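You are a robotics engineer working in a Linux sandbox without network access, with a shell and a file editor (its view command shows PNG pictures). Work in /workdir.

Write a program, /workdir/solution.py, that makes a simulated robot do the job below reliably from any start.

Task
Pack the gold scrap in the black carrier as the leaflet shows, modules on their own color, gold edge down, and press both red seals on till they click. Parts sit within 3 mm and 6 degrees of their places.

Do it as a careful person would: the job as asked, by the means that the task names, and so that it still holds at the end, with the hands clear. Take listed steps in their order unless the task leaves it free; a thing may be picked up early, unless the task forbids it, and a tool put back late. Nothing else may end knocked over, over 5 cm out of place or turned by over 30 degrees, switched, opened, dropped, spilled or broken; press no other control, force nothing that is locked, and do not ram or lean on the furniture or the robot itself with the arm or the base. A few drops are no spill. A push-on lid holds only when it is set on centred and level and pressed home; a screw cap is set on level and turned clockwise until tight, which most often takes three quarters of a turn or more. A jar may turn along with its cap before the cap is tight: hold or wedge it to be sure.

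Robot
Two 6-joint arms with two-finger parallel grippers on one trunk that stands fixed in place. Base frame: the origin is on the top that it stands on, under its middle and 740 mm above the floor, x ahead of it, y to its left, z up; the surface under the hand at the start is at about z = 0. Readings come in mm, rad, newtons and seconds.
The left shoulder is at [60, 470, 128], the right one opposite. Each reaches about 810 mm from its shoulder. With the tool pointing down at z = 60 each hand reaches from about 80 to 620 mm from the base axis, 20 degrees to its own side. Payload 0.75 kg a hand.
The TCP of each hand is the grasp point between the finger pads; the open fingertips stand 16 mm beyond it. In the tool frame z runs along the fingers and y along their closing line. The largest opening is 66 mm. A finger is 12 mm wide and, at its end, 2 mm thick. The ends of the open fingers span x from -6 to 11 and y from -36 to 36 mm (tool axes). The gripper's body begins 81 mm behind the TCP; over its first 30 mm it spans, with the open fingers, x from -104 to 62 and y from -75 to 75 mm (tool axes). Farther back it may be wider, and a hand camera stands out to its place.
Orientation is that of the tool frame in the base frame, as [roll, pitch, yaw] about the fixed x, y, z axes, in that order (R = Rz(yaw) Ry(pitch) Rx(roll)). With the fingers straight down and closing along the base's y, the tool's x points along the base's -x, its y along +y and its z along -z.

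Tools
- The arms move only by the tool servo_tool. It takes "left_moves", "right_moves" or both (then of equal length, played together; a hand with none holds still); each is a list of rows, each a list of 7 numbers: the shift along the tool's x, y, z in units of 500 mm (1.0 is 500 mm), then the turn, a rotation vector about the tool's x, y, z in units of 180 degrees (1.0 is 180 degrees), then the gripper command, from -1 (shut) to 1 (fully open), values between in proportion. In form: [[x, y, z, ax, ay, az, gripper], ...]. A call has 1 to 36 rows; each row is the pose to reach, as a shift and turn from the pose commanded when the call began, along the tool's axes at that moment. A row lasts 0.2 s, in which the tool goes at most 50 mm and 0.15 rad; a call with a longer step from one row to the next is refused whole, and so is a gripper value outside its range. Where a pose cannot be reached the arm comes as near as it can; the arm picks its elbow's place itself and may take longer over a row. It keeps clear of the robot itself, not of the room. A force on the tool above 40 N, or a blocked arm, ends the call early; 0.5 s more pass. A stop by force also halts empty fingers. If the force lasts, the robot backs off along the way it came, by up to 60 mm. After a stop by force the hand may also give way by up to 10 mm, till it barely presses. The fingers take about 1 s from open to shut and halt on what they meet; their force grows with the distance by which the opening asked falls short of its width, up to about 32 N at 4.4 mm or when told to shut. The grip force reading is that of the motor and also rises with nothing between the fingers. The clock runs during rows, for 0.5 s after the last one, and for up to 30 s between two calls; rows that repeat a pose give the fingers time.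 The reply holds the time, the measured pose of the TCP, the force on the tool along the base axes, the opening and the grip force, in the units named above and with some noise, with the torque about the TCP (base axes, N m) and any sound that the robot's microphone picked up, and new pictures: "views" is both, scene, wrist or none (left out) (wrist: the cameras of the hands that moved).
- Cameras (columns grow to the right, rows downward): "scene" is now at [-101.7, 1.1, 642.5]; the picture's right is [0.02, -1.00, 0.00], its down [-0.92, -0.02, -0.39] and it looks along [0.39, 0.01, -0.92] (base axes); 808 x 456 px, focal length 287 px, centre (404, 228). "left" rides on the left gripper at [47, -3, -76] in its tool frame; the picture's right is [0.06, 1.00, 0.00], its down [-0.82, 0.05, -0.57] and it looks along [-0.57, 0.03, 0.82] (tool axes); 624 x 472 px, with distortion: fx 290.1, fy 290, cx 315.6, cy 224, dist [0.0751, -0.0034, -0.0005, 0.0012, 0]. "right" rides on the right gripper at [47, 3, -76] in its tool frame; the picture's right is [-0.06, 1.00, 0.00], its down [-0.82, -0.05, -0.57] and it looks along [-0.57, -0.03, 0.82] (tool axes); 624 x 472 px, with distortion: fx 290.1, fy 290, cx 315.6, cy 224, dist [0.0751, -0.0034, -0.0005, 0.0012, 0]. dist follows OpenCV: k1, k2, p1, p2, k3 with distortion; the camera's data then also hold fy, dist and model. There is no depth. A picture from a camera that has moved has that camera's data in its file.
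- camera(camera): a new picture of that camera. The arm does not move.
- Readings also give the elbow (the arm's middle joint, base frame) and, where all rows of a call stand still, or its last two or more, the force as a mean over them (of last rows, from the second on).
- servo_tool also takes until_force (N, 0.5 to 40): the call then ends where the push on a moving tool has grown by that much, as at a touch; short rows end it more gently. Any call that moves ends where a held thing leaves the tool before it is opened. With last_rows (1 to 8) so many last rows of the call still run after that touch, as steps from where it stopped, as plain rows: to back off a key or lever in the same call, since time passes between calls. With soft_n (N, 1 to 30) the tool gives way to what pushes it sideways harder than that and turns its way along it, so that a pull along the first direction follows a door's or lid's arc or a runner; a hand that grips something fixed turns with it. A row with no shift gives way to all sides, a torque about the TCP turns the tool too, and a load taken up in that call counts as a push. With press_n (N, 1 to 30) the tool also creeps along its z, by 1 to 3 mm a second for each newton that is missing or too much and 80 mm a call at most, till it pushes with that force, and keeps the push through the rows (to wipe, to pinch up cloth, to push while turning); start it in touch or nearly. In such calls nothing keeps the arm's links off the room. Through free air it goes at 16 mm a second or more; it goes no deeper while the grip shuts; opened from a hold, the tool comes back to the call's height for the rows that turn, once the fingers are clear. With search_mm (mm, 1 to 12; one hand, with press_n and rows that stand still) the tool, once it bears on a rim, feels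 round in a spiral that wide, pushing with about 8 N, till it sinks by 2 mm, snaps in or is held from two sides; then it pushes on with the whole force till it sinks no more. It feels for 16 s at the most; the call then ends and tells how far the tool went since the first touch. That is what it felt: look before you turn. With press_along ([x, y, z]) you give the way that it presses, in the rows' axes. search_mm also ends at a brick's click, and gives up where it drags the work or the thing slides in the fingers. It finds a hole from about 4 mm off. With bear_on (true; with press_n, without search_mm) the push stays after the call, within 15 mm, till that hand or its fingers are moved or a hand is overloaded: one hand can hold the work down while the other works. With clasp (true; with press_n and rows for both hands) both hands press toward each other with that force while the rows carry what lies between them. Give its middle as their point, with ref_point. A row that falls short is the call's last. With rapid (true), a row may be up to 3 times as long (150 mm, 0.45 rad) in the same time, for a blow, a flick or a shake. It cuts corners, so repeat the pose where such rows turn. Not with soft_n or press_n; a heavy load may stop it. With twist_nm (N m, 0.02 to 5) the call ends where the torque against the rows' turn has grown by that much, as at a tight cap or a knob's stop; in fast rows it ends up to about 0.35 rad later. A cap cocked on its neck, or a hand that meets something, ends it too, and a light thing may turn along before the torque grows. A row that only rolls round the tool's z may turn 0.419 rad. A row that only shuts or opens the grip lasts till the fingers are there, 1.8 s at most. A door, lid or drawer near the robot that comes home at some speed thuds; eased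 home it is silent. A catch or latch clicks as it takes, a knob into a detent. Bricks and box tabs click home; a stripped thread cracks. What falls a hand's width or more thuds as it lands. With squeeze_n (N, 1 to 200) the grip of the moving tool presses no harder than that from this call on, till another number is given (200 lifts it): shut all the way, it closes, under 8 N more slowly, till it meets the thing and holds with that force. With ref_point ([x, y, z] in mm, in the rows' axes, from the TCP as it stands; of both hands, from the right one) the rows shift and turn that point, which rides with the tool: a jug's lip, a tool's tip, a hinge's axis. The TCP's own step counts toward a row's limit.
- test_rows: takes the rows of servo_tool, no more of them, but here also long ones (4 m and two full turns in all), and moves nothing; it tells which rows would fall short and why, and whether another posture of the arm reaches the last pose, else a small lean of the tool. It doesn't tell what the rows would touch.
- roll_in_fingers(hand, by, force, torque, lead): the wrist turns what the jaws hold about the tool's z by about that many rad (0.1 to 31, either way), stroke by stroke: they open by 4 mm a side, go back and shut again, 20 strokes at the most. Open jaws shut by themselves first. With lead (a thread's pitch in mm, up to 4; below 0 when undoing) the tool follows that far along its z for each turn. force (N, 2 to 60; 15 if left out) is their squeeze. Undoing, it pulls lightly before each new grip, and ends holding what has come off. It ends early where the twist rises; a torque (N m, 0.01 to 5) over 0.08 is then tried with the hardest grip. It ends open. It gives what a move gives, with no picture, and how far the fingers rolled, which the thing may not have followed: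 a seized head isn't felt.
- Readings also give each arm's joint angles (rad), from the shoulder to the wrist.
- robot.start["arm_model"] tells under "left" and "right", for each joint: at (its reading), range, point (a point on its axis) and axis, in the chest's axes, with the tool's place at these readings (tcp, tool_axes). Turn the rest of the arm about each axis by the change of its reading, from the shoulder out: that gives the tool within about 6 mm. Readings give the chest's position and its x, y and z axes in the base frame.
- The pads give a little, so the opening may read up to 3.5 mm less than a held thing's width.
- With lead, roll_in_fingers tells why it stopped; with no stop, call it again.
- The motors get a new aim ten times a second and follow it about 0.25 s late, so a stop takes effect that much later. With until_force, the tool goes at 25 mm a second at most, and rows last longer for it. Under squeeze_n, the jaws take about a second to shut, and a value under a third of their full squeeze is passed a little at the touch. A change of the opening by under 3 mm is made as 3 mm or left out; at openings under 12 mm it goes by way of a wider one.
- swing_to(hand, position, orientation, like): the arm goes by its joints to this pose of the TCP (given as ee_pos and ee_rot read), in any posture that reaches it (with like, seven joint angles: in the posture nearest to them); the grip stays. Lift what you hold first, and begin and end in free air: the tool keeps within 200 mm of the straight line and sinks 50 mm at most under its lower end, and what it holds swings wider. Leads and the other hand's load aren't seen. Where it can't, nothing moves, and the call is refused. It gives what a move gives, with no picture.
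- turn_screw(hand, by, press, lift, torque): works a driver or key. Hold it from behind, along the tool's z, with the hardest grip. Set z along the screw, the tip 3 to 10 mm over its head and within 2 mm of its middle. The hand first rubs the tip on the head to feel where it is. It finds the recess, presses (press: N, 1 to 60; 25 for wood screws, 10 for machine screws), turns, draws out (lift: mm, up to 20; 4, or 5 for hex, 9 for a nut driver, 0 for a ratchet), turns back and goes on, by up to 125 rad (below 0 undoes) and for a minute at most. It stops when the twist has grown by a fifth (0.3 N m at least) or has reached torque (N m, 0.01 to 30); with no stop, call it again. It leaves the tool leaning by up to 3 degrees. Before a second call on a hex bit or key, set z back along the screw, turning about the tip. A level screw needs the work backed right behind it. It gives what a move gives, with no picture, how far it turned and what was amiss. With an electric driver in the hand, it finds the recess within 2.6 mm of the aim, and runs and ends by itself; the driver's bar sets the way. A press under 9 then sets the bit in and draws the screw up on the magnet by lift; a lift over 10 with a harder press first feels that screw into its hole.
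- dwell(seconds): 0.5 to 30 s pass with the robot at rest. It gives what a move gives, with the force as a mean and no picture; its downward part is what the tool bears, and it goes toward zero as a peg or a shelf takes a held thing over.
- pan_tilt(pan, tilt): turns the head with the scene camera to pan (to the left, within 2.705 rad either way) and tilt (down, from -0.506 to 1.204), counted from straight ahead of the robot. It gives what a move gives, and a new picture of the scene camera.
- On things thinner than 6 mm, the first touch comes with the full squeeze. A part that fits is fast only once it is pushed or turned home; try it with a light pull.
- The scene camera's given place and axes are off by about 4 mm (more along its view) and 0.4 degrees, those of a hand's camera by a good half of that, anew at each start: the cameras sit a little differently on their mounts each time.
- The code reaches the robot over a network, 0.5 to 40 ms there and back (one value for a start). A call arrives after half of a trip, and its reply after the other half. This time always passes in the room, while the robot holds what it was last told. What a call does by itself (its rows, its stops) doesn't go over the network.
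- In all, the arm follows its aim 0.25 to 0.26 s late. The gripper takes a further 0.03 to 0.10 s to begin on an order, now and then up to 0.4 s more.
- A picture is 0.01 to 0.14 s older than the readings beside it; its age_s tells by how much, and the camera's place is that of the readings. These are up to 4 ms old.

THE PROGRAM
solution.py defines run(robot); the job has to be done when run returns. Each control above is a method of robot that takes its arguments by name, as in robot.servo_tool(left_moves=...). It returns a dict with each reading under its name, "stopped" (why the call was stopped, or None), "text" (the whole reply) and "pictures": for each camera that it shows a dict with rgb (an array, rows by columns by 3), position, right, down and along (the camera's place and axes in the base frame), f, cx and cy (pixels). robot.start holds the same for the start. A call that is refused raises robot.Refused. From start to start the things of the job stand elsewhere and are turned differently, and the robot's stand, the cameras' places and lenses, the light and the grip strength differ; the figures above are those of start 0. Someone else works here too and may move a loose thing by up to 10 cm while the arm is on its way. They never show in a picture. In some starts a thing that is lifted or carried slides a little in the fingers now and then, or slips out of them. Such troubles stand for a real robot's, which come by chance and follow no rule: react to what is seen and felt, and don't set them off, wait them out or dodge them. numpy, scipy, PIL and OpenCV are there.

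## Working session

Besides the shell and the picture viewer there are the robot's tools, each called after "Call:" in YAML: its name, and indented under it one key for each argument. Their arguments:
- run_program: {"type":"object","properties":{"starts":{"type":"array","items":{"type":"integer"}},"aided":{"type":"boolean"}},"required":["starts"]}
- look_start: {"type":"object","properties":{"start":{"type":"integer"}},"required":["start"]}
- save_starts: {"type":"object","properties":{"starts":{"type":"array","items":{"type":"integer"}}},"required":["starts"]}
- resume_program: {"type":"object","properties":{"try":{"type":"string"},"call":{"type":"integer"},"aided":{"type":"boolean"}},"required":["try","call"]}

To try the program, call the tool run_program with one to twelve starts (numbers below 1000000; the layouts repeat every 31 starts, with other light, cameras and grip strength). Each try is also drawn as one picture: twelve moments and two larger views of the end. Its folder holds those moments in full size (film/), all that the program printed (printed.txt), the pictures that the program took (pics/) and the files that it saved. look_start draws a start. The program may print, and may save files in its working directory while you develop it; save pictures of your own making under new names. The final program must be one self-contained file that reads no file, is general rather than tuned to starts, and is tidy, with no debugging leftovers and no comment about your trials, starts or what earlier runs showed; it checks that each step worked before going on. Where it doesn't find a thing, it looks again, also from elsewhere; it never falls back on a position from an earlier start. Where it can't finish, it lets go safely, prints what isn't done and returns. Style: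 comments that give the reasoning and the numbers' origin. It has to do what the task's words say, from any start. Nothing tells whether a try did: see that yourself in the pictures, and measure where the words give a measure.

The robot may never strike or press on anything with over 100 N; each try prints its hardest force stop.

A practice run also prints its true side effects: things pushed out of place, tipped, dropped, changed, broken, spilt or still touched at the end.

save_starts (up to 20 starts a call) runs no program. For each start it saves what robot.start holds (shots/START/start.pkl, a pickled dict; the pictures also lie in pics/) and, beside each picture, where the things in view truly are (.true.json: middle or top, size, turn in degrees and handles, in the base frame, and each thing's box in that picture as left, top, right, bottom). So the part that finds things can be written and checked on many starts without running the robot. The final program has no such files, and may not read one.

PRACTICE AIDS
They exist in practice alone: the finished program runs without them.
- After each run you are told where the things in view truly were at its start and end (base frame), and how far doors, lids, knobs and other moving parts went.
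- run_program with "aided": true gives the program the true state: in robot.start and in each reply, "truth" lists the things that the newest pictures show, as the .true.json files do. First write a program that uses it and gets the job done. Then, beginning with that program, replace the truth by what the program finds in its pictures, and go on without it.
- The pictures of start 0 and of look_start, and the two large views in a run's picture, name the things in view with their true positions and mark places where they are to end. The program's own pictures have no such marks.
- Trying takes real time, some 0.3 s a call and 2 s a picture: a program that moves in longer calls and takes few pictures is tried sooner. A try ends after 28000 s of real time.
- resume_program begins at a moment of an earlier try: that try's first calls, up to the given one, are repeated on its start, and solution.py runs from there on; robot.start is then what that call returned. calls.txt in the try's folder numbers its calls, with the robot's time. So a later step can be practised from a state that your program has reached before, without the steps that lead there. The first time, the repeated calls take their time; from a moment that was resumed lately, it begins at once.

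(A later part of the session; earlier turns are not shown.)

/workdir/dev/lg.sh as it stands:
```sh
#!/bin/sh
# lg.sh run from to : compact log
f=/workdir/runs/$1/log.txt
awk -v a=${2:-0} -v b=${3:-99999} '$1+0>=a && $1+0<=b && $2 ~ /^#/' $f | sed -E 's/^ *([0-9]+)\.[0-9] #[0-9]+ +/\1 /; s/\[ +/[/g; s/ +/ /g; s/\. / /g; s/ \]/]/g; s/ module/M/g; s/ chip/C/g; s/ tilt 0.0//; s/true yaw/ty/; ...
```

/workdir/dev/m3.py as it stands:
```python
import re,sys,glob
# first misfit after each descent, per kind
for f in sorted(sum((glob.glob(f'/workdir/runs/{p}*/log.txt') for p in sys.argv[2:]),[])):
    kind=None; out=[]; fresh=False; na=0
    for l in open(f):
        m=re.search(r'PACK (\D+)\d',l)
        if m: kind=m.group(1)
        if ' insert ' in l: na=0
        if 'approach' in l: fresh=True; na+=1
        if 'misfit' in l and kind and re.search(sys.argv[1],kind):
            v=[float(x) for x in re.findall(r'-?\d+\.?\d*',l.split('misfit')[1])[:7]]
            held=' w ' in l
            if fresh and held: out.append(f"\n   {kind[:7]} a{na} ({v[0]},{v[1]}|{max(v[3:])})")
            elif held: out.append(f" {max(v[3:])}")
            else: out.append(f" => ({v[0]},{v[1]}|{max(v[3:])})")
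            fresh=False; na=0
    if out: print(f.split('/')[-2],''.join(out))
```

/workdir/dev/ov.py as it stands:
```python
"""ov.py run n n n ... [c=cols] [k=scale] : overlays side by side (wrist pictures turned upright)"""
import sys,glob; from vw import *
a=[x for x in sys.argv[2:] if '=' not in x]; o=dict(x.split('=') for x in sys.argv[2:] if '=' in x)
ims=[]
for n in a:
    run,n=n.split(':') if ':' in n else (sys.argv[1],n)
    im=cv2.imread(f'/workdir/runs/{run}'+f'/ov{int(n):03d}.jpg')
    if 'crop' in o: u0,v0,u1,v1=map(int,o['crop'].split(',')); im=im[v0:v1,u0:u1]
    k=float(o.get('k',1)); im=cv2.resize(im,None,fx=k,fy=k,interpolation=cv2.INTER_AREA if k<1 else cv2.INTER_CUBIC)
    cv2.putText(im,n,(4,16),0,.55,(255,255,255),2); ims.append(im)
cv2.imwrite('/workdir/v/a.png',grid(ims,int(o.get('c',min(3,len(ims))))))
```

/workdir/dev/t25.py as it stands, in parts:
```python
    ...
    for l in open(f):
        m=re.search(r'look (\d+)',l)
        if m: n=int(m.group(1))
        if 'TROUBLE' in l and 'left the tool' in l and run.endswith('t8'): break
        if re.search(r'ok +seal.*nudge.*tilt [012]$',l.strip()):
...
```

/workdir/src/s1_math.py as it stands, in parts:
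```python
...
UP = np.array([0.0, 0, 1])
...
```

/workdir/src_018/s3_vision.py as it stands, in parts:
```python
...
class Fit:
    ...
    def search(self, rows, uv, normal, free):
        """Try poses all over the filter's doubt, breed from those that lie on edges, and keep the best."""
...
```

Call:
run_program:
  starts: [2,3,5,6,9,10,11,12]
  aided: true

```text
start 2: the program ran to its end; ended at 1356 s after 763 calls; force stops 1, the hardest at 47 N; side effects: gl seal is still touched; picture: runs/019_start2/film.png
truly, at the start (base frame, mm): shipping carrier middle [293.0, -64.0, 26.0], turned -88.0 degrees; memory module middle [285.0, -331.0, 23.0], turned -90.0 degrees; memory module middle [285.0, -409.0, 23.0], turned -90.0 degrees; memory module middle [285.0, -357.0, 23.0], turned -90.0 degrees; memory module middle [285.0, -435.0, 23.0], turned -90.0 degrees; memory module middle [285.0, -305.0, 23.0], turned -90.0 degrees; memory module middle [285.0, -383.0, 23.0], turned -90.0 degrees; large ceramic chip middle [435.0, -265.0, 20.0], turned -94.0 degrees; large ceramic chip middle [430.0, -415.0, 20.0], turned -90.0 degrees; small ceramic chip middle [418.0, -343.0, 20.0], turned -94.0 degrees; small ceramic chip middle [426.0, -474.0, 20.0], turned -85.0 degrees; keeper bar middle [466.0, 64.0, 8.0], turned -69.0 degrees; carrier lid middle [401.0, 325.0, 37.0], turned 136.0 degrees; press seal middle [439.0, -107.0, 9.0], turned -34.0 degrees; press seal middle [410.0, -163.0, 9.0], turned -84.0 degrees; packing leaflet middle [619.0, -80.0, 133.0], turned -90.0 degrees
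truly, at the end (base frame, mm): shipping carrier middle [293.0, -64.0, 26.0], turned -88.0 degrees; memory module middle [290.0, 16.0, 23.0], turned -88.0 degrees; memory module middle [291.0, -4.0, 23.0], turned 92.0 degrees; memory module middle [359.0, -241.0, 10.0], turned -178.0 degrees; memory module middle [385.0, -393.0, 2.0], turned 0.0 degrees; memory module middle [292.0, -25.0, 23.0], turned 92.0 degrees; memory module middle [292.0, -44.0, 23.0], turned 92.0 degrees; large ceramic chip middle [257.0, -114.0, 18.0], turned -178.0 degrees; large ceramic chip middle [334.0, -111.0, 18.0], turned 92.0 degrees; small ceramic chip middle [258.0, -164.0, 18.0], turned 2.0 degrees; small ceramic chip middle [334.0, -163.0, 20.0], turned -178.0 degrees; keeper bar middle [292.0, -15.0, 46.0], turned -88.0 degrees; carrier lid middle [294.0, -65.0, 47.0], turned -88.0 degrees; press seal middle [243.0, -525.0, 251.0], turned -43.0 degrees; press seal middle [410.0, -163.0, 9.0], turned -84.0 degrees
the right arm was stopped: dropped on purpose
the green module has slipped out
the right arm was stopped: dropped on purpose
the green module has slipped out
the right arm was stopped: dropped on purpose
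the green module has slipped out
the right arm was stopped: dropped on purpose
the blue module has slipped out
the right arm was stopped: dropped on purpose
the blue module has slipped out
the right arm was stopped: dropped on purpose
the blue module has slipped out
no hand can bring the blue module to its place
no hand can bring the blue module to its place
no hand can bring the blue module to its place
no hand can bring the blue module to its place
no hand can bring the blue module to its place
no hand can bring the blue module to its place
no hand can bring the blue module to its place
GAVE UP blue module
the right arm was stopped: dropped on purpose
the large chip has slipped out
the small chip does not go down into its place
the small chip does not go down into its place
the small chip does not go down into its place
the right arm was stopped: stopped in row 11 (right hand): the force on the tool passed its limit at 47 N (the readings are from after the stop); the commanded pose is now the measured one
no hand can bring the seal to its place
no hand can bring the seal to its place
no hand can bring the seal to its place
no hand can bring the seal to its place
no hand can bring the seal to its place
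no hand can bring the seal to its place
no hand can bring the seal to its place
GAVE UP seal
Not done: seal, seal

start 3: the program ran to its end; ended at 3008 s after 1655 calls; force stops 1, the hardest at 65 N; side effects: none; picture: runs/019_start3/film.png
truly, at the start (base frame, mm): shipping carrier middle [284.0, -33.0, 26.0], turned -97.0 degrees; memory module middle [285.0, -281.0, 23.0], turned -90.0 degrees; memory module middle [285.0, -359.0, 23.0], turned -90.0 degrees; memory module middle [285.0, -307.0, 23.0], turned -90.0 degrees; memory module middle [285.0, -385.0, 23.0], turned -90.0 degrees; memory module middle [285.0, -255.0, 23.0], turned -90.0 degrees; memory module middle [285.0, -333.0, 23.0], turned -90.0 degrees; large ceramic chip middle [430.0, -220.0, 20.0], turned -90.0 degrees; large ceramic chip middle [430.0, -365.0, 20.0], turned -90.0 degrees; small ceramic chip middle [433.0, -291.0, 20.0], turned -90.0 degrees; small ceramic chip middle [430.0, -430.0, 20.0], turned -90.0 degrees; keeper bar middle [426.0, 82.0, 8.0], turned -87.0 degrees; carrier lid middle [419.0, 274.0, 37.0], turned -1.0 degrees; press seal middle [436.0, -55.0, 9.0], turned 45.0 degrees; press seal middle [474.0, 131.0, 9.0], turned 68.0 degrees; packing leaflet middle [614.0, -87.0, 133.0], turned -93.0 degrees
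truly, at the end (base frame, mm): shipping carrier middle [282.0, -32.0, 26.0], turned -97.0 degrees; memory module middle [294.0, 67.0, 23.0], turned 83.0 degrees; memory module middle [384.0, -10.0, 20.0], turned 173.0 degrees; memory module middle [291.0, 48.0, 23.0], turned 83.0 degrees; memory module middle [158.0, -16.0, 15.0], turned 0.0 degrees; memory module middle [282.0, -32.0, 23.0], turned 83.0 degrees; memory module middle [284.0, -13.0, 23.0], turned 83.0 degrees; large ceramic chip middle [381.0, -230.0, 6.0], turned -76.0 degrees; large ceramic chip middle [313.0, -85.0, 18.0], turned 173.0 degrees; small ceramic chip middle [231.0, -125.0, 18.0], turned -7.0 degrees; small ceramic chip middle [307.0, -134.0, 18.0], turned -7.0 degrees; keeper bar middle [460.0, -9.0, 8.0], turned 80.0 degrees; carrier lid middle [417.0, 274.0, 37.0], turned 0.0 degrees; press seal middle [263.0, -183.0, 22.0], turned 59.0 degrees; press seal middle [301.0, 119.0, 22.0], turned 14.0 degrees
the right arm was stopped: dropped on purpose
the green module has slipped out
the right arm was stopped: dropped on purpose
the green module has slipped out
the green module does not go down into its place
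no hand can bring the green module to its place
no hand can bring the green module to its place
no hand can bring the green module to its place
no hand can bring the green module to its place
no hand can bring the green module to its place
no hand can bring the green module to its place
GAVE UP green module
the right arm was stopped: dropped on purpose
the blue module has slipped out
the right arm was stopped: dropped on purpose
the blue module has slipped out
the blue module is not where it was
no hand can bring the blue module to its place
no hand can bring the blue module to its place
the left arm was stopped: dropped on purpose
the blue module has slipped out
the right arm was stopped: dropped on purpose
the large chip has slipped out
the large chip is nowhere to be seen
the large chip is nowhere to be seen
the large chip is nowhere to be seen
the large chip is nowhere to be seen
the large chip is nowhere to be seen
the large chip is nowhere to be seen
the large chip is nowhere to be seen
GAVE UP large chip
the lid does not go down into its place
the lid does not go down into its place
the lid does not go down into its place
the lid does not go down into its place
the lid does not go down into its place
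the lid does not go down into its place
the lid does not go down into its place
the lid does not go down into its place
GAVE UP lid
the seal is not where it was
the fingers missed the seal
the fingers missed the seal
the fingers missed the seal
Packed and sealed.

start 5: the program ran to its end; ended at 1940 s after 1109 calls; force stops 0; side effects: none; picture: runs/019_start5/film.png
truly, at the start (base frame, mm): shipping carrier middle [182.0, 106.0, 26.0], turned -85.0 degrees; memory module middle [285.0, -131.0, 23.0], turned -90.0 degrees; memory module middle [285.0, -209.0, 23.0], turned -90.0 degrees; memory module middle [285.0, -157.0, 23.0], turned -90.0 degrees; memory module middle [285.0, -235.0, 23.0], turned -90.0 degrees; memory module middle [285.0, -105.0, 23.0], turned -90.0 degrees; memory module middle [285.0, -183.0, 23.0], turned -90.0 degrees; large ceramic chip middle [430.0, -70.0, 20.0], turned -90.0 degrees; large ceramic chip middle [431.0, -213.0, 20.0], turned -86.0 degrees; small ceramic chip middle [425.0, -149.0, 20.0], turned -84.0 degrees; small ceramic chip middle [425.0, -278.0, 20.0], turned -79.0 degrees; keeper bar middle [417.0, 198.0, 8.0], turned -65.0 degrees; carrier lid middle [412.0, 425.0, 37.0], turned -1.0 degrees; press seal middle [452.0, 67.0, 9.0], turned -155.0 degrees; press seal middle [485.0, 8.0, 9.0], turned -45.0 degrees; packing leaflet middle [613.0, 101.0, 133.0], turned -89.0 degrees
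truly, at the end (base frame, mm): shipping carrier middle [185.0, 105.0, 26.0], turned -86.0 degrees; memory module middle [178.0, 205.0, 23.0], turned -86.0 degrees; memory module middle [181.0, 164.0, 23.0], turned 94.0 degrees; memory module middle [180.0, 185.0, 23.0], turned 94.0 degrees; memory module middle [185.0, 105.0, 23.0], turned -86.0 degrees; memory module middle [182.0, 145.0, 23.0], turned 94.0 degrees; memory module middle [184.0, 125.0, 23.0], turned -86.0 degrees; large ceramic chip middle [150.0, 54.0, 18.0], turned 4.0 degrees; large ceramic chip middle [226.0, 60.0, 18.0], turned 94.0 degrees; small ceramic chip middle [154.0, 3.0, 18.0], turned 3.0 degrees; small ceramic chip middle [230.0, 10.0, 18.0], turned -86.0 degrees; keeper bar middle [181.0, 155.0, 46.0], turned -86.0 degrees; carrier lid middle [184.0, 105.0, 45.0], turned -86.0 degrees; press seal middle [206.0, 221.0, 71.0], turned -166.0 degrees; press seal middle [195.0, -46.0, 22.0], turned 6.0 degrees
the right arm was stopped: dropped on purpose
the green module has slipped out
the left arm was stopped: dropped on purpose
the green module has slipped out
the right arm was stopped: dropped on purpose
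the green module has slipped out
the right arm was stopped: dropped on purpose
the blue module has slipped out
the right arm was stopped: dropped on purpose
the blue module has slipped out
the right arm was stopped: dropped on purpose
the blue module has slipped out
the right arm was stopped: dropped on purpose
the large chip has slipped out
the right arm was stopped: dropped on purpose
the small chip has slipped out
the left arm was stopped: dropped on purpose
the bar has slipped out
the left arm was stopped: dropped on purpose
the seal has slipped out
the seal is nowhere to be seen
the seal is nowhere to be seen
the seal is nowhere to be seen
the seal is nowhere to be seen
the seal is nowhere to be seen
the seal is nowhere to be seen
the seal is nowhere to be seen
GAVE UP seal
Packed and sealed.

start 6: the program ran to its end; ended at 3326 s after 1396 calls; force stops 14, the hardest at 45 N; side effects: none; picture: runs/019_start6/film.png
truly, at the start (base frame, mm): shipping carrier middle [183.0, 189.0, 26.0], turned -15.0 degrees; memory module middle [235.0, -81.0, 23.0], turned -90.0 degrees; memory module middle [235.0, -159.0, 23.0], turned -90.0 degrees; memory module middle [235.0, -107.0, 23.0], turned -90.0 degrees; memory module middle [235.0, -185.0, 23.0], turned -90.0 degrees; memory module middle [235.0, -55.0, 23.0], turned -90.0 degrees; memory module middle [235.0, -133.0, 23.0], turned -90.0 degrees; large ceramic chip middle [380.0, -18.0, 20.0], turned -96.0 degrees; large ceramic chip middle [380.0, -165.0, 20.0], turned -90.0 degrees; small ceramic chip middle [371.0, -99.0, 20.0], turned -86.0 degrees; small ceramic chip middle [380.0, -230.0, 20.0], turned -90.0 degrees; keeper bar middle [404.0, 274.0, 8.0], turned -97.0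 degrees; carrier lid middle [298.0, 570.0, 37.0], turned 97.0 degrees; press seal middle [393.0, 164.0, 9.0], turned 89.0 degrees; press seal middle [551.0, -114.0, 9.0], turned -55.0 degrees; packing leaflet middle [569.0, 170.0, 133.0], turned -90.0 degrees
truly, at the end (base frame, mm): shipping carrier middle [162.0, 162.0, 26.0], turned -6.0 degrees; memory module middle [63.0, 174.0, 23.0], turned -6.0 degrees; memory module middle [102.0, 169.0, 23.0], turned -6.0 degrees; memory module middle [82.0, 172.0, 23.0], turned -6.0 degrees; memory module middle [155.0, 156.0, 30.0], turned -97.0 degrees; memory module middle [122.0, 167.0, 23.0], turned -6.0 degrees; memory module middle [149.0, 189.0, 22.0], turned -96.0 degrees; large ceramic chip middle [206.0, 119.0, 18.0], turned 173.0 degrees; large ceramic chip middle [214.0, 194.0, 18.0], turned 174.0 degrees; small ceramic chip middle [256.0, 113.0, 18.0], turned 174.0 degrees; small ceramic chip middle [265.0, 189.0, 18.0], turned -96.0 degrees; keeper bar middle [29.0, 220.0, 30.0], turned 128.0 degrees; carrier lid middle [300.0, 577.0, 37.0], turned 97.0 degrees; press seal middle [38.0, 188.0, 17.0], turned 166.0 degrees; press seal middle [313.0, 145.0, 22.0], turned 10.0 degrees
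limit at 40 N (the readings are from after the stop); the commanded pose is now the measured one
the left arm was stopped: stopped in row 11 (left hand): the force on the tool passed its limit at 40 N (the readings are from after the stop); the commanded pose is now the measured one
the left arm was stopped: stopped in row 11 (left hand): the force on the tool passed its limit at 42 N (the readings are from after the stop); the commanded pose is now the measured one
the left arm was stopped: stopped in row 11 (left hand): the force on the tool passed its limit at 43 N (the readings are from after the stop); the commanded pose is now the measured one
the left arm was stopped: stopped in row 11 (left hand): the force on the tool passed its limit at 43 N (the readings are from after the stop); the commanded pose is now the measured one
the left arm was stopped: stopped in row 11 (left hand): the force on the tool passed its limit at 43 N (the readings are from after the stop); the commanded pose is now the measured one
the left hand does not settle where it should
GAVE UP lid
the left arm was stopped: dropped on purpose
the seal has slipped out
the left arm was stopped: stopped in row 9 (left hand): the force on the tool passed its limit at 45 N (the readings are from after the stop); the commanded pose is now the measured one
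the left arm was stopped: stopped in row 10 (left hand): the force on the tool passed its limit at 43 N (the readings are from after the stop); the commanded pose is now the measured one
the left arm was stopped: stopped in row 10 (left hand): the force on the tool passed its limit at 44 N (the readings are from after the stop); the commanded pose is now the measured one
the left arm was stopped: stopped in row 10 (left hand): the force on the tool passed its limit at 45 N (the readings are from after the stop); the commanded pose is now the measured one
the left arm was stopped: stopped in row 10 (left hand): the force on the tool passed its limit at 44 N (the readings are from after the stop); the commanded pose is now the measured one
the left arm was stopped: stopped in row 10 (left hand): the force on the tool passed its limit at 44 N (the readings are from after the stop); the commanded pose is now the measured one
the left arm was stopped: stopped in row 10 (left hand): the force on the tool passed its limit at 44 N (the readings are from after the stop); the commanded pose is now the measured one
GAVE UP seal
Packed and sealed.

start 9: the program ran to its end; ended at 292 s after 151 calls; force stops 0; side effects: gl stick is still touched; gl stick is still touched; picture: runs/019_start9/film.png
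truly, at the start (base frame, mm): shipping carrier middle [299.0, -55.0, 26.0], turned -93.0 degrees; memory module middle [285.0, -331.0, 23.0], turned -90.0 degrees; memory module middle [285.0, -409.0, 23.0], turned -90.0 degrees; memory module middle [285.0, -357.0, 23.0], turned -90.0 degrees; memory module middle [285.0, -435.0, 23.0], turned -90.0 degrees; memory module middle [285.0, -305.0, 23.0], turned -90.0 degrees; memory module middle [285.0, -383.0, 23.0], turned -90.0 degrees; large ceramic chip middle [427.0, -270.0, 20.0], turned -92.0 degrees; large ceramic chip middle [431.0, -417.0, 20.0], turned -87.0 degrees; small ceramic chip middle [427.0, -350.0, 20.0], turned -90.0 degrees; small ceramic chip middle [430.0, -480.0, 20.0], turned -90.0 degrees; keeper bar middle [429.0, 34.0, 8.0], turned 90.0 degrees; carrier lid middle [259.0, 339.0, 37.0], turned 87.0 degrees; press seal middle [436.0, -189.0, 9.0], turned -29.0 degrees; press seal middle [527.0, -319.0, 9.0], turned -13.0 degrees; packing leaflet middle [588.0, -44.0, 133.0], turned -84.0 degrees
truly, at the end (base frame, mm): shipping carrier middle [299.0, -55.0, 26.0], turned -93.0 degrees; memory module middle [262.0, -534.0, 248.0], turned 152.0 degrees; memory module middle [285.0, -409.0, 23.0], turned -90.0 degrees; memory module middle [285.0, -357.0, 23.0], turned -90.0 degrees; memory module middle [285.0, -435.0, 23.0], turned -90.0 degrees; memory module middle [257.0, -550.0, 250.0], turned 73.0 degrees; memory module middle [285.0, -383.0, 23.0], turned -90.0 degrees; large ceramic chip middle [427.0, -270.0, 20.0], turned -92.0 degrees; large ceramic chip middle [431.0, -417.0, 20.0], turned -87.0 degrees; small ceramic chip middle [427.0, -350.0, 20.0], turned -90.0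 degrees; small ceramic chip middle [430.0, -480.0, 20.0], turned -90.0 degrees; keeper bar middle [429.0, 34.0, 8.0], turned 90.0 degrees; carrier lid middle [259.0, 339.0, 37.0], turned 87.0 degrees; press seal middle [436.0, -189.0, 9.0], turned -29.0 degrees; press seal middle [527.0, -319.0, 9.0], turned -13.0 degrees
the right arm was stopped: dropped on purpose
the green module has slipped out
the green module is not where it was
the green module is not where it was
the green module is not where it was
the green module is not where it was
the green module is not where it was
the fingers missed the green module
the fingers missed the green module
GAVE UP green module
Not done: green module, green module, green module, blue module, blue module, blue module, large chip, large chip, small chip, small chip, bar, lid, seal, seal

start 10: the program ran to its end; ended at 1384 s after 795 calls; force stops 0; side effects: none; picture: runs/019_start10/film.png
truly, at the start (base frame, mm): shipping carrier middle [290.0, 16.0, 26.0], turned -92.0 degrees; memory module middle [285.0, -231.0, 23.0], turned -90.0 degrees; memory module middle [285.0, -309.0, 23.0], turned -90.0 degrees; memory module middle [285.0, -257.0, 23.0], turned -90.0 degrees; memory module middle [285.0, -335.0, 23.0], turned -90.0 degrees; memory module middle [285.0, -205.0, 23.0], turned -90.0 degrees; memory module middle [285.0, -283.0, 23.0], turned -90.0 degrees; large ceramic chip middle [429.0, -173.0, 20.0], turned -96.0 degrees; large ceramic chip middle [429.0, -320.0, 20.0], turned -83.0 degrees; small ceramic chip middle [430.0, -245.0, 20.0], turned -90.0 degrees; small ceramic chip middle [430.0, -380.0, 20.0], turned -90.0 degrees; keeper bar middle [456.0, 108.0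, 8.0], turned -88.0 degrees; carrier lid middle [348.0, 428.0, 37.0], turned 23.0 degrees; press seal middle [479.0, -18.0, 9.0], turned -62.0 degrees; press seal middle [584.0, -292.0, 9.0], turned -10.0 degrees; packing leaflet middle [610.0, -23.0, 133.0], turned -91.0 degrees
truly, at the end (base frame, mm): shipping carrier middle [290.0, 18.0, 26.0], turned -92.0 degrees; memory module middle [293.0, 117.0, 23.0], turned 88.0 degrees; memory module middle [292.0, 78.0, 23.0], turned 88.0 degrees; memory module middle [293.0, 98.0, 23.0], turned -92.0 degrees; memory module middle [290.0, 18.0, 23.0], turned 88.0 degrees; memory module middle [291.0, 58.0, 23.0], turned 88.0 degrees; memory module middle [290.0, 38.0, 23.0], turned 88.0 degrees; large ceramic chip middle [251.0, -29.0, 18.0], turned 178.0 degrees; large ceramic chip middle [402.0, -204.0, 8.0], turned -136.0 degrees; small ceramic chip middle [249.0, -80.0, 18.0], turned -2.0 degrees; small ceramic chip middle [325.0, -82.0, 18.0], turned 88.0 degrees; keeper bar middle [291.0, 69.0, 46.0], turned 88.0 degrees; carrier lid middle [289.0, 19.0, 45.0], turned 88.0 degrees; press seal middle [295.0, 170.0, 22.0], turned -131.0 degrees; press seal middle [285.0, -134.0, 22.0], turned 20.0 degrees
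the right arm was stopped: dropped on purpose
the green module has slipped out
the right arm was stopped: dropped on purpose
the green module has slipped out
the right arm was stopped: dropped on purpose
the green module has slipped out
the right arm was stopped: dropped on purpose
the blue module has slipped out
the right arm was stopped: dropped on purpose
the blue module has slipped out
the blue module is not where it was
the right arm was stopped: dropped on purpose
the blue module has slipped out
the right arm was stopped: dropped on purpose
the large chip has slipped out
no hand can bring the large chip to its place
no hand can bring the large chip to its place
no hand can bring the large chip to its place
no hand can bring the large chip to its place
no hand can bring the large chip to its place
no hand can bring the large chip to its place
no hand can bring the large chip to its place
GAVE UP large chip
the right arm was stopped: dropped on purpose
the small chip has slipped out
the bar is not where it was
the seal does not go down into its place
Packed and sealed.

start 11: the program ran to its end; ended at 1057 s after 630 calls; force stops 0; side effects: none; picture: runs/019_start11/film.png
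truly, at the start (base frame, mm): shipping carrier middle [278.0, -66.0, 26.0], turned -96.0 degrees; memory module middle [285.0, -331.0, 23.0], turned -90.0 degrees; memory module middle [285.0, -409.0, 23.0], turned -90.0 degrees; memory module middle [285.0, -357.0, 23.0], turned -90.0 degrees; memory module middle [285.0, -435.0, 23.0], turned -90.0 degrees; memory module middle [285.0, -305.0, 23.0], turned -90.0 degrees; memory module middle [285.0, -383.0, 23.0], turned -90.0 degrees; large ceramic chip middle [430.0, -270.0, 20.0], turned -90.0 degrees; large ceramic chip middle [430.0, -415.0, 20.0], turned -90.0 degrees; small ceramic chip middle [430.0, -345.0, 20.0], turned -90.0 degrees; small ceramic chip middle [423.0, -475.0, 20.0], turned -100.0 degrees; keeper bar middle [412.0, -42.0, 8.0], turned 98.0 degrees; carrier lid middle [305.0, 256.0, 37.0], turned 17.0 degrees; press seal middle [498.0, -212.0, 9.0], turned 29.0 degrees; press seal middle [345.0, -274.0, 9.0], turned -71.0 degrees; hank of wire middle [671.0, -469.0, 6.0], turned -43.0 degrees
truly, at the end (base frame, mm): shipping carrier middle [278.0, -66.0, 26.0], turned -96.0 degrees; memory module middle [287.0, 33.0, 23.0], turned 84.0 degrees; memory module middle [284.0, -7.0, 23.0], turned -96.0 degrees; memory module middle [285.0, 14.0, 23.0], turned 84.0 degrees; memory module middle [278.0, -66.0, 23.0], turned 85.0 degrees; memory module middle [282.0, -27.0, 23.0], turned 84.0 degrees; memory module middle [280.0, -46.0, 23.0], turned -96.0 degrees; large ceramic chip middle [235.0, -110.0, 18.0], turned -6.0 degrees; large ceramic chip middle [311.0, -117.0, 18.0], turned 174.0 degrees; small ceramic chip middle [231.0, -160.0, 18.0], turned -6.0 degrees; small ceramic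 chip middle [305.0, -168.0, 18.0], turned 174.0 degrees; keeper bar middle [282.0, -17.0, 46.0], turned 85.0 degrees; carrier lid middle [277.0, -67.0, 45.0], turned 84.0 degrees; press seal middle [293.0, 85.0, 22.0], turned -21.0 degrees; press seal middle [263.0, -217.0, 22.0], turned 100.0 degrees
the right arm was stopped: dropped on purpose
the green module has slipped out
the fingers missed the green module
the right arm was stopped: dropped on purpose
the green module has slipped out
the right arm was stopped: dropped on purpose
the blue module has slipped out
the right arm was stopped: dropped on purpose
the blue module has slipped out
the right arm was stopped: dropped on purpose
the large chip has slipped out
the right arm was stopped: dropped on purpose
the bar has slipped out
Packed and sealed.

start 12: the program ran to its end; ended at 2351 s after 1193 calls; force stops 0; side effects: none; picture: runs/019_start12/film.png
truly, at the start (base frame, mm): shipping carrier middle [236.0, -30.0, 26.0], turned 76.0 degrees; memory module middle [285.0, -281.0, 23.0], turned -90.0 degrees; memory module middle [285.0, -359.0, 23.0], turned -90.0 degrees; memory module middle [285.0, -307.0, 23.0], turned -90.0 degrees; memory module middle [285.0, -385.0, 23.0], turned -90.0 degrees; memory module middle [285.0, -255.0, 23.0], turned -90.0 degrees; memory module middle [285.0, -333.0, 23.0], turned -90.0 degrees; large ceramic chip middle [426.0, -223.0, 20.0], turned -92.0 degrees; large ceramic chip middle [427.0, -356.0, 20.0], turned -87.0 degrees; small ceramic chip middle [430.0, -295.0, 20.0], turned -90.0 degrees; small ceramic chip middle [432.0, -418.0, 20.0], turned -91.0 degrees; keeper bar middle [454.0, 143.0, 8.0], turned 109.0 degrees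; carrier lid middle [311.0, 350.0, 37.0], turned -96.0 degrees; press seal middle [476.0, -15.0, 9.0], turned 79.0 degrees; press seal middle [591.0, -315.0, 9.0], turned 127.0 degrees; packing leaflet middle [612.0, -35.0, 133.0], turned -91.0 degrees
truly, at the end (base frame, mm): shipping carrier middle [239.0, -26.0, 26.0], turned 77.0 degrees; memory module middle [357.0, -107.0, 8.0], turned -98.0 degrees; memory module middle [298.0, -352.0, 22.0], turned 82.0 degrees; memory module middle [217.0, -123.0, 23.0], turned 77.0 degrees; memory module middle [239.0, -26.0, 23.0], turned 76.0 degrees; memory module middle [230.0, -65.0, 23.0], turned 77.0 degrees; memory module middle [321.0, -179.0, 10.0], turned 105.0 degrees; large ceramic chip middle [288.0, 11.0, 18.0], turned -13.0 degrees; large ceramic chip middle [214.0, 29.0, 18.0], turned -13.0 degrees; small ceramic chip middle [400.0, 28.0, 4.0], turned -44.0 degrees; small ceramic chip middle [226.0, 78.0, 18.0], turned -13.0 degrees; keeper bar middle [228.0, -74.0, 46.0], turned 76.0 degrees; carrier lid middle [240.0, -26.0, 47.0], turned 77.0 degrees; press seal middle [205.0, -174.0, 25.0], turned 108.0 degrees; press seal middle [275.0, 122.0, 22.0], turned -30.0 degrees
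the right arm was stopped: dropped on purpose
the green module has slipped out
no hand can bring the green module to its place
no hand can bring the green module to its place
no hand can bring the green module to its place
no hand can bring the green module to its place
the green module is not where it was
no hand can bring the green module to its place
the green module is not where it was
no hand can bring the green module to its place
no hand can bring the green module to its place
no hand can bring the green module to its place
no hand can bring the green module to its place
no hand can bring the green module to its place
no hand can bring the green module to its place
no hand can bring the green module to its place
GAVE UP green module
the right arm was stopped: dropped on purpose
the green module has slipped out
no hand can bring the green module to its place
no hand can bring the green module to its place
no hand can bring the green module to its place
no hand can bring the green module to its place
no hand can bring the green module to its place
no hand can bring the green module to its place
no hand can bring the green module to its place
GAVE UP green module
the right arm was stopped: dropped on purpose
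the blue module has slipped out
the blue module is not where it was
the blue module is not where it was
the blue module is not where it was
the blue module is not where it was
the blue module is not where it was
the blue module is not where it was
the blue module is not where it was
GAVE UP blue module
the right arm was stopped: dropped on purpose
the blue module has slipped out
the right arm was stopped: dropped on purpose
the large chip has slipped out
the right arm was stopped: dropped on purpose
the small chip has slipped out
the small chip is nowhere to be seen
the small chip is nowhere to be seen
the small chip is nowhere to be seen
the small chip is nowhere to be seen
the small chip is nowhere to be seen
the small chip is nowhere to be seen
the small chip is nowhere to be seen
GAVE UP small chip
the left arm was stopped: dropped on purpose
the bar has slipped out
the seal has not clicked
the seal has not clicked
the seal has not clicked
the seal has not clicked
the seal has not clicked
the seal has not clicked
the seal has not clicked
the seal has not clicked
GAVE UP seal
Packed and sealed.
```

```bash
cd /workdir/dev; cat > m4.py <<'E'
"""m4.py RUNPREFIX: each drop and what followed"""
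import re,sys,glob,pickle
for f in sorted(sum((glob.glob(f'/workdir/runs/{p}*/log.txt') for p in sys.argv[1:]),[]),key=lambda f:int(f.split('start')[1].split('/')[0])):
    print('==',f.split('/')[-2]); cur=None; n=None; prev=''
    def flush():
        if cur: print(' '.join(cur)[:420])
    for l in open(f):
        t=l.split()[0] if l.strip() else ''
        m=re.search(r'look (\d+)',l)
        if m: n=m.group(1)
        if ' DROP ' in l or ('left the tool' in l and '!!' in l):
            flush(); m=re.search(r'DROP (\D+\d) (\w+)',l); name=m.group(1) if m else None; cur=[f"{float(t):.0f} {m.group(1)[:7] if m else 'SLIP'} {m.group(2) if m else ''}:"]
        elif cur:
            m=re.search(r'PACK (\D+\d)',l)
            if m and name is None: name=m.group(1)
            if m and m.group(1)!=name: cur.append('DONE' if cur[-1]!='GAVEUP' else ''); flush(); cur=None
            elif ' confirm ' in l:
                m=re.search(r'\[([^\]]*)\] yaw (\S+) tilt (\S+).*ERR \[([^\]]*)\] true yaw \S+ tilt (\S+)',prev)
                if m: e=[float(x) for x in m.group(4).split()]; cur.append(f"d{n}(e{sum(x*x for x in e)**.5:.0f} t{float(m.group(3)):.0f}/{m.group(5)})")
            elif 'TROUBLE' in l and not re.search('on purpose|slipped',l):
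                k=re.search(r'no hand|not where|nowhere|missed|not go down|force|no free|not sit|settle|leant|clicked|view',l); k=k.group(0).replace(' ','_') if k else '?'
                if cur[-1].startswith(k): cur[-1]+='+'
                else: cur.append(k)
            elif 'GAVE UP' in l: cur.append('GAVEUP')
            elif re.search(r' (hand_over|set_down|insert) ',l): cur.append(l.split()[2][:4].upper())
        prev=l
    flush()
E
python3 m4.py 019
```

```text
== 019_start2
94 green m hover: d18(e10 t3/22) DONE
150 green m carry: d21(e4 t52/22) INSE DONE
254 green m hover: d39(e2 t53/51) INSE DONE
365 blue mo hover: d57(e12 t5/9) INSE DONE
475 blue mo hover: d87(e1 t90/90) HAND INSE DONE
615 blue mo carry: d106(e2 t87/90) no_hand d108(e21 t6/89) d110(e2 t86/90) no_hand d112(e21 t7/89) d114(e1 t86/90) no_hand d116(e20 t6/89) d118(e1 t86/90) no_hand d120(e20 t5/89) d122(e1 t86/90) no_hand d124(e19 t6/89) d126(e2 t86/90) no_hand d128(e21 t5/89) d130(e1 t86/90) no_hand GAVEUP 
798 large c carry: d134(e1 t25/26) INSE DONE
== 019_start3
131 green m carry: d27(e3 t80/81) HAND INSE DONE
284 green m hover: d48(e14 t10/0) INSE not_go_down no_hand+++++ GAVEUP SET_ DONE
411 blue mo carry: d65(e2 t80/79) HAND INSE DONE
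541 blue mo hover: d86(e6 t6/12) INSE DONE
899 blue mo lift: d137(e168 t34/0) d139(e85 t5/0) d142(e201 t34/0) d144(e16 t9/0) INSE DONE
1065 large c carry: nowhere++++++ GAVEUP 
== 019_start5
84 green m lift: d15(e1 t1/0) HAND INSE DONE
255 green m hover: d40(e4 t1/11) INSE DONE
350 green m carry: d56(e2 t91/90) HAND INSE DONE
452 blue mo lift: d75(e11 t4/6) HAND INSE DONE
578 blue mo carry: d92(e181 t6/0) d94(e4 t81/90) HAND INSE DONE
709 blue mo carry: d113(e2 t84/84) HAND INSE DONE
819 large c lift: d132(e3 t0/0) INSE DONE
938 small c carry: d152(e7 t0/9) INSE DONE
1050 bar0 lift: d174(e4 t0/0) INSE DONE
1183 seal1 carry: nowhere++++++ GAVEUP 
== 019_start6
84 green m lift: d16(e9 t1/0) INSE DONE
298 green m hover: d48(e6 t92/55) missed d51(e5 t9/11) INSE DONE
524 blue mo hover: d88(e73 t2/11) d90(e182 t2/11) d93(e162 t41/0) d96(e74 t35/0) d98(e151 t2/0) d100(e185 t12/11) d110(e268 t2/0) d113(e396 t87/0) nowhere d121(e160 t41/0) d123(e372 t36/0) d125(e393 t37/0) d130(e169 t67/0) d135(e338 t85/0) no_free d136(e149 t2/0) d138(e132 t0/0) d141(e135 t2/11) d143(e130 t34/0) nowhere d148(e135 t4/11) d152(e162 t41/0) d154(e200 t6/11) d156(e35 t17/0) d158(e219 t98/11) d160(e341 t65
2067 blue mo carry: d279(e25 t2/0) INSE DONE
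3130 seal0 hover: d412(e0 t0/180) force++++++ GAVEUP 
== 019_start9
80 green m carry: d14(e2 t84/90) HAND not_where HAND not_where HAND not_where HAND not_where HAND not_where HAND missed HAND missed GAVEUP
== 019_start10
75 green m lift: d14(e3 t1/1) HAND INSE DONE
214 green m hover: d33(e3 t52/53) INSE DONE
345 green m hover: d51(e13 t1/10) d53(e13 t31/10) d56(e378 t40/0) d58(e33 t9/10) INSE DONE
480 blue mo carry: d74(e4 t100/103) HAND INSE DONE
612 blue mo carry: d97(e3 t91/90) HAND not_where HAND INSE DONE
753 blue mo carry: d122(e3 t88/89) HAND INSE DONE
919 large c carry: d152(e3 t0/0) no_hand d154(e3 t0/0) no_hand d156(e2 t0/0) no_hand d158(e2 t0/0) no_hand d160(e2 t0/0) no_hand d162(e3 t0/0) no_hand d164(e2 t0/0) no_hand GAVEUP 
1026 small c lift: d176(e2 t0/0) INSE DONE
== 019_start11
142 green m carry: d28(e22 t3/75) missed d31(e1 t78/75) HAND INSE DONE
274 green m lift: d51(e3 t1/0) INSE DONE
360 blue mo carry: d67(e28 t5/0) INSE DONE
460 blue mo hover: d85(e4 t42/43) INSE DONE
677 large c lift: d128(e3 t0/0) INSE DONE
836 bar0 hover: d157(e3 t2/0) DONE
== 019_start12
69 green m carry: d14(e7 t96/77) no_hand d16(e2 t78/77) no_hand d18(e5 t102/77) no_hand d20(e1 t77/77) no_hand d22(e9 t4/10) not_where d25(e25 t15/77) d27(e6 t97/77) no_hand d29(e12 t13/0) INSE DONE
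363 green m carry: d84(e6 t100/77) no_hand d86(e1 t77/77) no_hand d88(e1 t80/77) no_hand d90(e2 t76/77) no_hand d92(e1 t80/77) no_hand d94(e1 t79/77) no_hand d96(e1 t80/77) no_hand GAVEUP 
549 blue mo carry: d124(e22 t20/89) d126(e2 t75/77) HAND not_where HAND not_where HAND not_where HAND not_where HAND not_where HAND not_where HAND not_where GAVEUP SET_ DONE
768 blue mo carry: d147(e1 t85/86) HAND INSE DONE
920 large c carry: d174(e2 t0/7) DONE
948 small c carry: nowhere++++++ GAVEUP 
1912 bar0 lift: d346(e1 t0/0) INSE DONE
```

```bash
cd /workdir/dev; python3 m3.py 'chip' 019 | cut -c1-200 | awk '{printf "%s", $0; if (/=>/ || /start/) print ""}' | sed 's/   */ /g; s/large c /L/g; s/small c /S/g' | cut -c1-330; grep -n "TROUBLE\|PACK small" ../runs/019_start2/log.txt | grep -i "small" | cut -c1-120
```

```text
019_start10 
 La3 (0.9,3.4|4.6) La2 (1.6,0.6|4.7) La2 (0.2,-0.4|-0.3) => (0.1,-0.6|-0.3)
 Sa2 (1.7,0.6|5.1) Sa2 (1.1,-0.3|5.0) Sa2 (-0.1,-0.6|-0.0) => (0.1,-0.8|0.2)
 Sa3 (2.0,0.2|5.1) Sa2 (0.3,-0.5|0.3) => (0.4,-0.4|0.7)
019_start11 
 La2 (1.8,2.1|5.0) La2 (-0.3,0.7|0.3) => (-0.3,0.5|0.3)
 La3 (-0.1,0.7|4.7) La2 (-0.5,-0.1|0.8) => (-0.7,-0.1|0.3)
 Sa2 (0.2,0.6|0.3) => (0.5,0.5|0.7)
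 Sa2 (-0.3,1.3|5.4) Sa2 (-0.6,0.0|0.7) => (-0.9,0.0|1.4)
019_start12 
 La2 (0.5,-0.5|-0.4) => (0.5,-0.3|-0.6) => (1.1,-0.4|1.0)
 Sa4 (1.5,1.0|5.3) Sa2 (0.3,-0.5|1.9) => (0.3,-0.9|0.2)
019_start2 
 La2 (-0.1,-0.1|0.7) => (-0.1,-0.2|0.1)
 La2 (1.0,-1.3|4.6) La2 (0.9,-0.4|1.2) => (0.9,-0.7|0.3)
 Sa2 (-0.2,0.1|0.0) => (-0.2,-0.2|0.2)
 Sa2 (2.1,1.1|8.6) Sa2 (1.4,0.6|6.9) Sa2 (-0.2,-1.5|9.1) Sa2 (0.1,1.2|7.7) Sa2 (-0.0,-0.2|7.7) Sa2 (0.6,-0.6|7.8) Sa2 (-0.3,0.1|7.7) Sa2 (-0.5,0.5|7.3) Sa2 (-1.3,-0.1|7.4) Sa2 (0.2,0.0|7.4) Sa2 (0.8,-0.0|7.3) Sa2 (1.1,0.1|7.4) Sa4 (2.8,1.7|6.1) Sa2 (0.9,1.1|5.9) Sa2 (1.1,-0.2|6.3) Sa2 (-0.8,0.0|5.9) Sa2 (0.8,-0.7|5.8) Sa2 (-0.8,
019_start3 
 La4 (-1.3,-0.3|4.8) La2 (-0.5,-0.4|-0.0) => (-0.8,-0.5|0.2)
 Sa2 (-0.5,0.7|0.2) => (-0.5,0.6|0.6)
 Sa2 (-0.4,0.4|0.3) => (-0.1,0.8|0.0)
019_start5 
 La2 (-1.3,0.1|5.2) La2 (-0.2,-0.4|0.9) => (-0.4,-0.7|0.4)
 La2 (-0.7,-0.1|5.0) La2 (0.6,0.4|0.1) => (0.4,-0.2|0.6) => (11.3,-4.1|0.7)
 Sa5 (-1.2,-1.2|3.4) Sa2 (-0.5,0.6|6.1) Sa2 (-0.3,-0.6|0.8) => (0.1,-0.5|0.2)
 Sa2 (1.5,-0.2|5.2) Sa2 (0.9,0.2|-0.0) => (0.6,0.4|0.4)
019_start6 
 La2 (0.7,-0.5|3.9) La2 (-0.7,0.5|0.7) => (-0.6,0.3|-0.2)
 La2 (-0.4,0.1|-0.1) => (-0.6,-0.2|-0.7)
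 Sa2 (1.2,-1.1|4.0) Sa2 (-0.2,-0.6|0.8) => (-0.6,-0.3|0.5)
 Sa2 (0.0,-1.8|5.3) Sa2 (2.0,1.7|5.1) Sa2 (0.7,0.8|0.1) => (-0.1,0.3|0.9)
635: 879.8 #474 PACK small chip1 [ 99.  -38.   13.4] yaw 0.0 tilt 0.0
669: 913.4 #497 PACK small chip0 [99.  38.  13.4] yaw 0.0 tilt 0.0
762: 995.2 #549 TROUBLE the small chip does not go down into its place
764: 996.7 #550 PACK small chip0 [99.  38.  13.4] yaw 0.0 tilt 0.0
856:1066.3 #596 TROUBLE the small chip does not go down into its place
858:1067.8 #597 PACK small chip0 [99.  38.  13.4] yaw 0.0 tilt 0.0
942:1137.7 #640 TROUBLE the small chip does not go down into its place
944:1139.2 #641 PACK small chip0 [99.  38.  13.4] yaw 0.0 tilt 0.0
```

```bash
cd /workdir/dev; W=200 ./lg.sh 019_start2 913 962 | grep -v "carrier0" | head -36; W=200 ./lg.sh 019_start2 1139 1215 | grep -v "carrier0\|look\|approach" | tail -22
```

```text
913 grip r 66 -> 65.8 F 0.1
913 look 157 right
913 verify smallC1 [99 -38 13.4] yaw 180.0 [<<run_path>.View object at 0x7f16342dedf0>]
913 ok smallC1 76/80e5.0s0.3 [258 -164.7 13.6] yaw 91.5 tilt 0.7 ERR [1 0.3 -0.4] ty 2.0 tilt 0
913 misfit [-0.2 -0.2 -0.1] z [-0.2 -0.3 0.1 0.2] 
913 PACK smallC0 [99 38 13.4] yaw 0.0
913 take right smallC0 G([0 0 1.] z [0 0 -1.] x [-1 0 -0.]) [0 0 1.]
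918 look 158 right
918 ok smallC0 79/80e5.1s1.1 [426.4 -472.5 16.1] yaw 4.7 ERR [0.4 1.5 0.1] ty -85.0 tilt 0
919 grip r 46 -> 45.9 F 0.0
921 approach r miss [-0.42 -0.67 -0.18 4.08 -1 -4.59] lead [-7 -5 -1 1 -4 -10.] q2 1.95
924 approach r miss [0.23 -0.63 -0.12 -5.19 -3.54 3.8] lead [-3 -4 -3 -3 -2 -8.] q2 1.95
926 grip r 0 -> 33.9 F 33.5
928 look 159 right
928 ok smallC0 32/65e1.1s2.0 33/66e1.1s1.4 [424.8 -472.3 74.9] yaw 5.2 tilt 3.1 nudge [0.15 0.04 -0.75 -0.03 -3.33 0.05] ERR [0.6 1.7 0.9] ty -85.0 tilt 0
928 insert right [99 38 13.4] yaw 0.0
933 look 160 right
933 ok smallC0 39/66e2.2s3.1 45/65e3.0s0.7 [336.6 -166.3 64.4] yaw -88.8 tilt 3.2 nudge [-0.36 0.01 0.02 -0.08 0.25 0.1] ERR [1.6 -0.5 0.4] ty -178.0 tilt 3
936 approach r miss [0.48 0.01 -0.59 -1.16 1.33 1.51] lead [-4 -3 -5 0 1 -8.] q2 1.76
936 look 161 right
936 ok smallC0 51/65e3.3s0.3 51/65e3.3s0.1 [336 -163.6 29.7] yaw -88.5 tilt 0.3 nudge [-0.41 0 0.12 -0.05 0.22 0.07] ERR [1 -0.6 -0.3] ty -178.0 tilt 0
939 approach r miss [-0.22 0.97 0.52 -1.85 0.43 -0.09] lead [-3 -6 -2 0 0 -6.] q2 1.77
939 look 162 right
939 ok smallC0 51/65e3.2s0.3 50/65e3.1s0.3 [335.5 -162.9 24.2] yaw -88.6 tilt 0.2 nudge [-0.41 -0.01 0.16 -0.01 0.27 0.06] ERR [1.5 -0.9 0.2] ty -178.0 tilt 0
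941 look 163 right
941 ok smallC0 36/66e1.9s1.6 52/66e3.2s0.8 [336.7 -161.5 20.8] yaw -88.7 tilt 4.4 nudge [-0.78 -0.05 -0.04 0 -4.51 0.08] ERR [1.7 -0.2 -0.2] ty -178.0 tilt 5
941 misfit [2.1 1.1 7.2] z [8.3 8.6 6 5.7] F [-1.2, 0.6, 11.4] w 33.9 aim-q [-1.7 -1.3 -8.1]
941 approach r miss [2.1 0.87 0 0 0 -0.49] lead [-5 -7 1 1 -3 -8.] q2 1.77
942 approach-try
946 look 164 right
946 ok smallC0 34/66e1.6s1.9 44/66e2.2s1.2 [336.6 -161.9 20.3] yaw -88.8 tilt 0.6 nudge [-1.03 -0.04 -0.02 0.02 -5.73 0.05] ERR [1.5 -0.9 -0.7] ty -179.0 tilt 5
946 misfit [1.4 0.6 6.7] z [6.6 6.9 6.7 6.4] F [-2.5, 0.3, 12.4] w 33.9 aim-q [-1.6 -0.3 -7.6]
946 approach r miss [1.44 0.59 0 0 0 -5.97] lead [-3 -10 5 1 -4 -7.] q2 1.84
947 approach-try
950 look 165 right
950 ok smallC0 32/66e1.2s1.5 45/66e2.1s1.1 [334.8 -164.3 20.9] yaw -88.1 tilt 6.0 nudge [-1.26 -0.04 -0.49 0.11 -11.69 -0.01] ERR [1.8 0.1 -0.1] ty -178.0 tilt 6
1169 misfit [0.9 0.8 8] z [7.6 8.1 8.4 7.9] F [-2.5, -0.6, 12.8] w 33.9 aim-q [-0.7 -0.6 -8.8]
1174 ok smallC0 33/64e1.4s1.1 41/64e1.9s1.0 [335.1 -162.8 20.3] yaw -88.6 tilt 0.6 nudge [-0.82 -0.07 -3.46 -0.34 -13.64 0.08] ERR [2.1 0.2 -0.7] ty -178.0 tilt 5
1174 misfit [-0.9 -0.8 6.6] z [6.6 6.9 6.7 6.4] F [-2.6, -1.9, 11.8] w 33.9 aim-q [0.8 1 -7.6]
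1179 ok smallC0 31/64e1.2s0.8 39/64e1.4s1.1 [336.5 -162.6 20.2] yaw -88.3 tilt 0.6 nudge [-0.87 -0.08 -3.4 -0.36 -14.11 0.06] ERR [1.4 -0.6 -0.8] ty -178.0 tilt 5
1179 misfit [0.3 -0.5 6.6] z [6.3 6.7 6.8 6.4] F [-2.0, -0.4, 12.3] w 33.9 aim-q [-0.3 0.7 -7.5]
1183 ok smallC0 29/64e1.1s0.7 36/64e1.4s1.1 [335.7 -164.2 16.1] yaw -88.7 tilt 0.5 nudge [-0.92 -0.08 -3.35 -0.37 -14.56 0.02] ERR [1.6 -0.2 -1] ty -178.0 tilt 6
1183 misfit [-0.4 -2 2.4] z [2.5 2.6 2.3 2.3] F [-0.5, -0.7, 8.7] w 33.9 aim-q [0.5 2.1 -3.5]
1183 release right
1186 grip r 46 -> 45.9 F 0.0
1189 grip r 66 -> 65.8 F 0.1
1189 verify smallC0 [99 38 13.4] yaw 0.0 [<<run_path>.View object at 0x7f1643943b10>]
1189 ok smallC0 74/80e4.5s1.6 [336 -164.1 14.6] yaw -88.3 tilt 4.9 ERR [2.1 -0.7 -1.5] ty -178.0 tilt 10
1189 misfit [-0.1 -1.7 0.9] z [2.6 2.1 -0.8 -0.3] 
1189 PACK bar0 [-50 0 38.] yaw 0.0
1189 take left bar0 G([0 0 5.] z [0.17 0 -0.98] x [0.98 0 0.17]) [0 0 1.]
1195 ok bar0 103/103e3.2s2.5 [467.1 64.1 -0.1] yaw -69.0 ERR [1.1 0.1 -0.3] ty -69.0 tilt 0
1196 grip l 34 -> 33.9 F 0.0
1203 grip l 0 -> 14.8 F 33.7
1205 ok bar0 72/78e3.1s0.7 76/79e3.2s0.8 [466.9 63.4 51.5] yaw -69.0 tilt 1.0 nudge [0.09 0.03 0.03 -0.03 -0.12 0.15] ERR [2 -0.6 -0.7] ty -69.0 tilt 1
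1205 insert left [-50 0 38.] yaw 0.0
1214 ok bar0 85/102e4.0s0.5 85/102e4.0s0.2 [292.6 -16 84.9] yaw -88.2 tilt 1.3 nudge [-0.02 0.03 0.17 -0.01 -0.06 0.16] ERR [1.7 -0.1 -0.3] ty -88.0 tilt 1
1214 ok bar0 78/78e3.3s0.6 [292.6 -16 85] yaw -88.2 tilt 1.3 nudge [0.03 0.05 0.06 -0.01 -0.03 0.14] ERR [1.7 -0.2 -0.2] ty -88.0 tilt 1
```

```bash
cd /workdir/dev; python3 ov.py 019_start2 18 21 157 $(awk '$1>=1188 && /look/{print $4; exit}' ../runs/019_start2/log.txt) 106 108 k=0.6 c=3; W=200 ./lg.sh 019_start2 94 110 | grep -v "approach" | head -22
```

```text
95 TROUBLE the greenM has slipped out
95 PACK greenM2 [-100 0 8.] yaw 90.0
95 find greenM2 [297.38 32.73 94.2]
95 park right
105 look 17 left
105 FAIL greenM2 25/116e-0.4s0.8 26/62e0.3s0.2 20/111e-1.6s1.2 50/123e0.1s4.4 [298.3 32.5 79.2] yaw -178.9 tilt 3.6 ERR [-11.6 -7.3 61.2] ty 92.0 tilt 22
```

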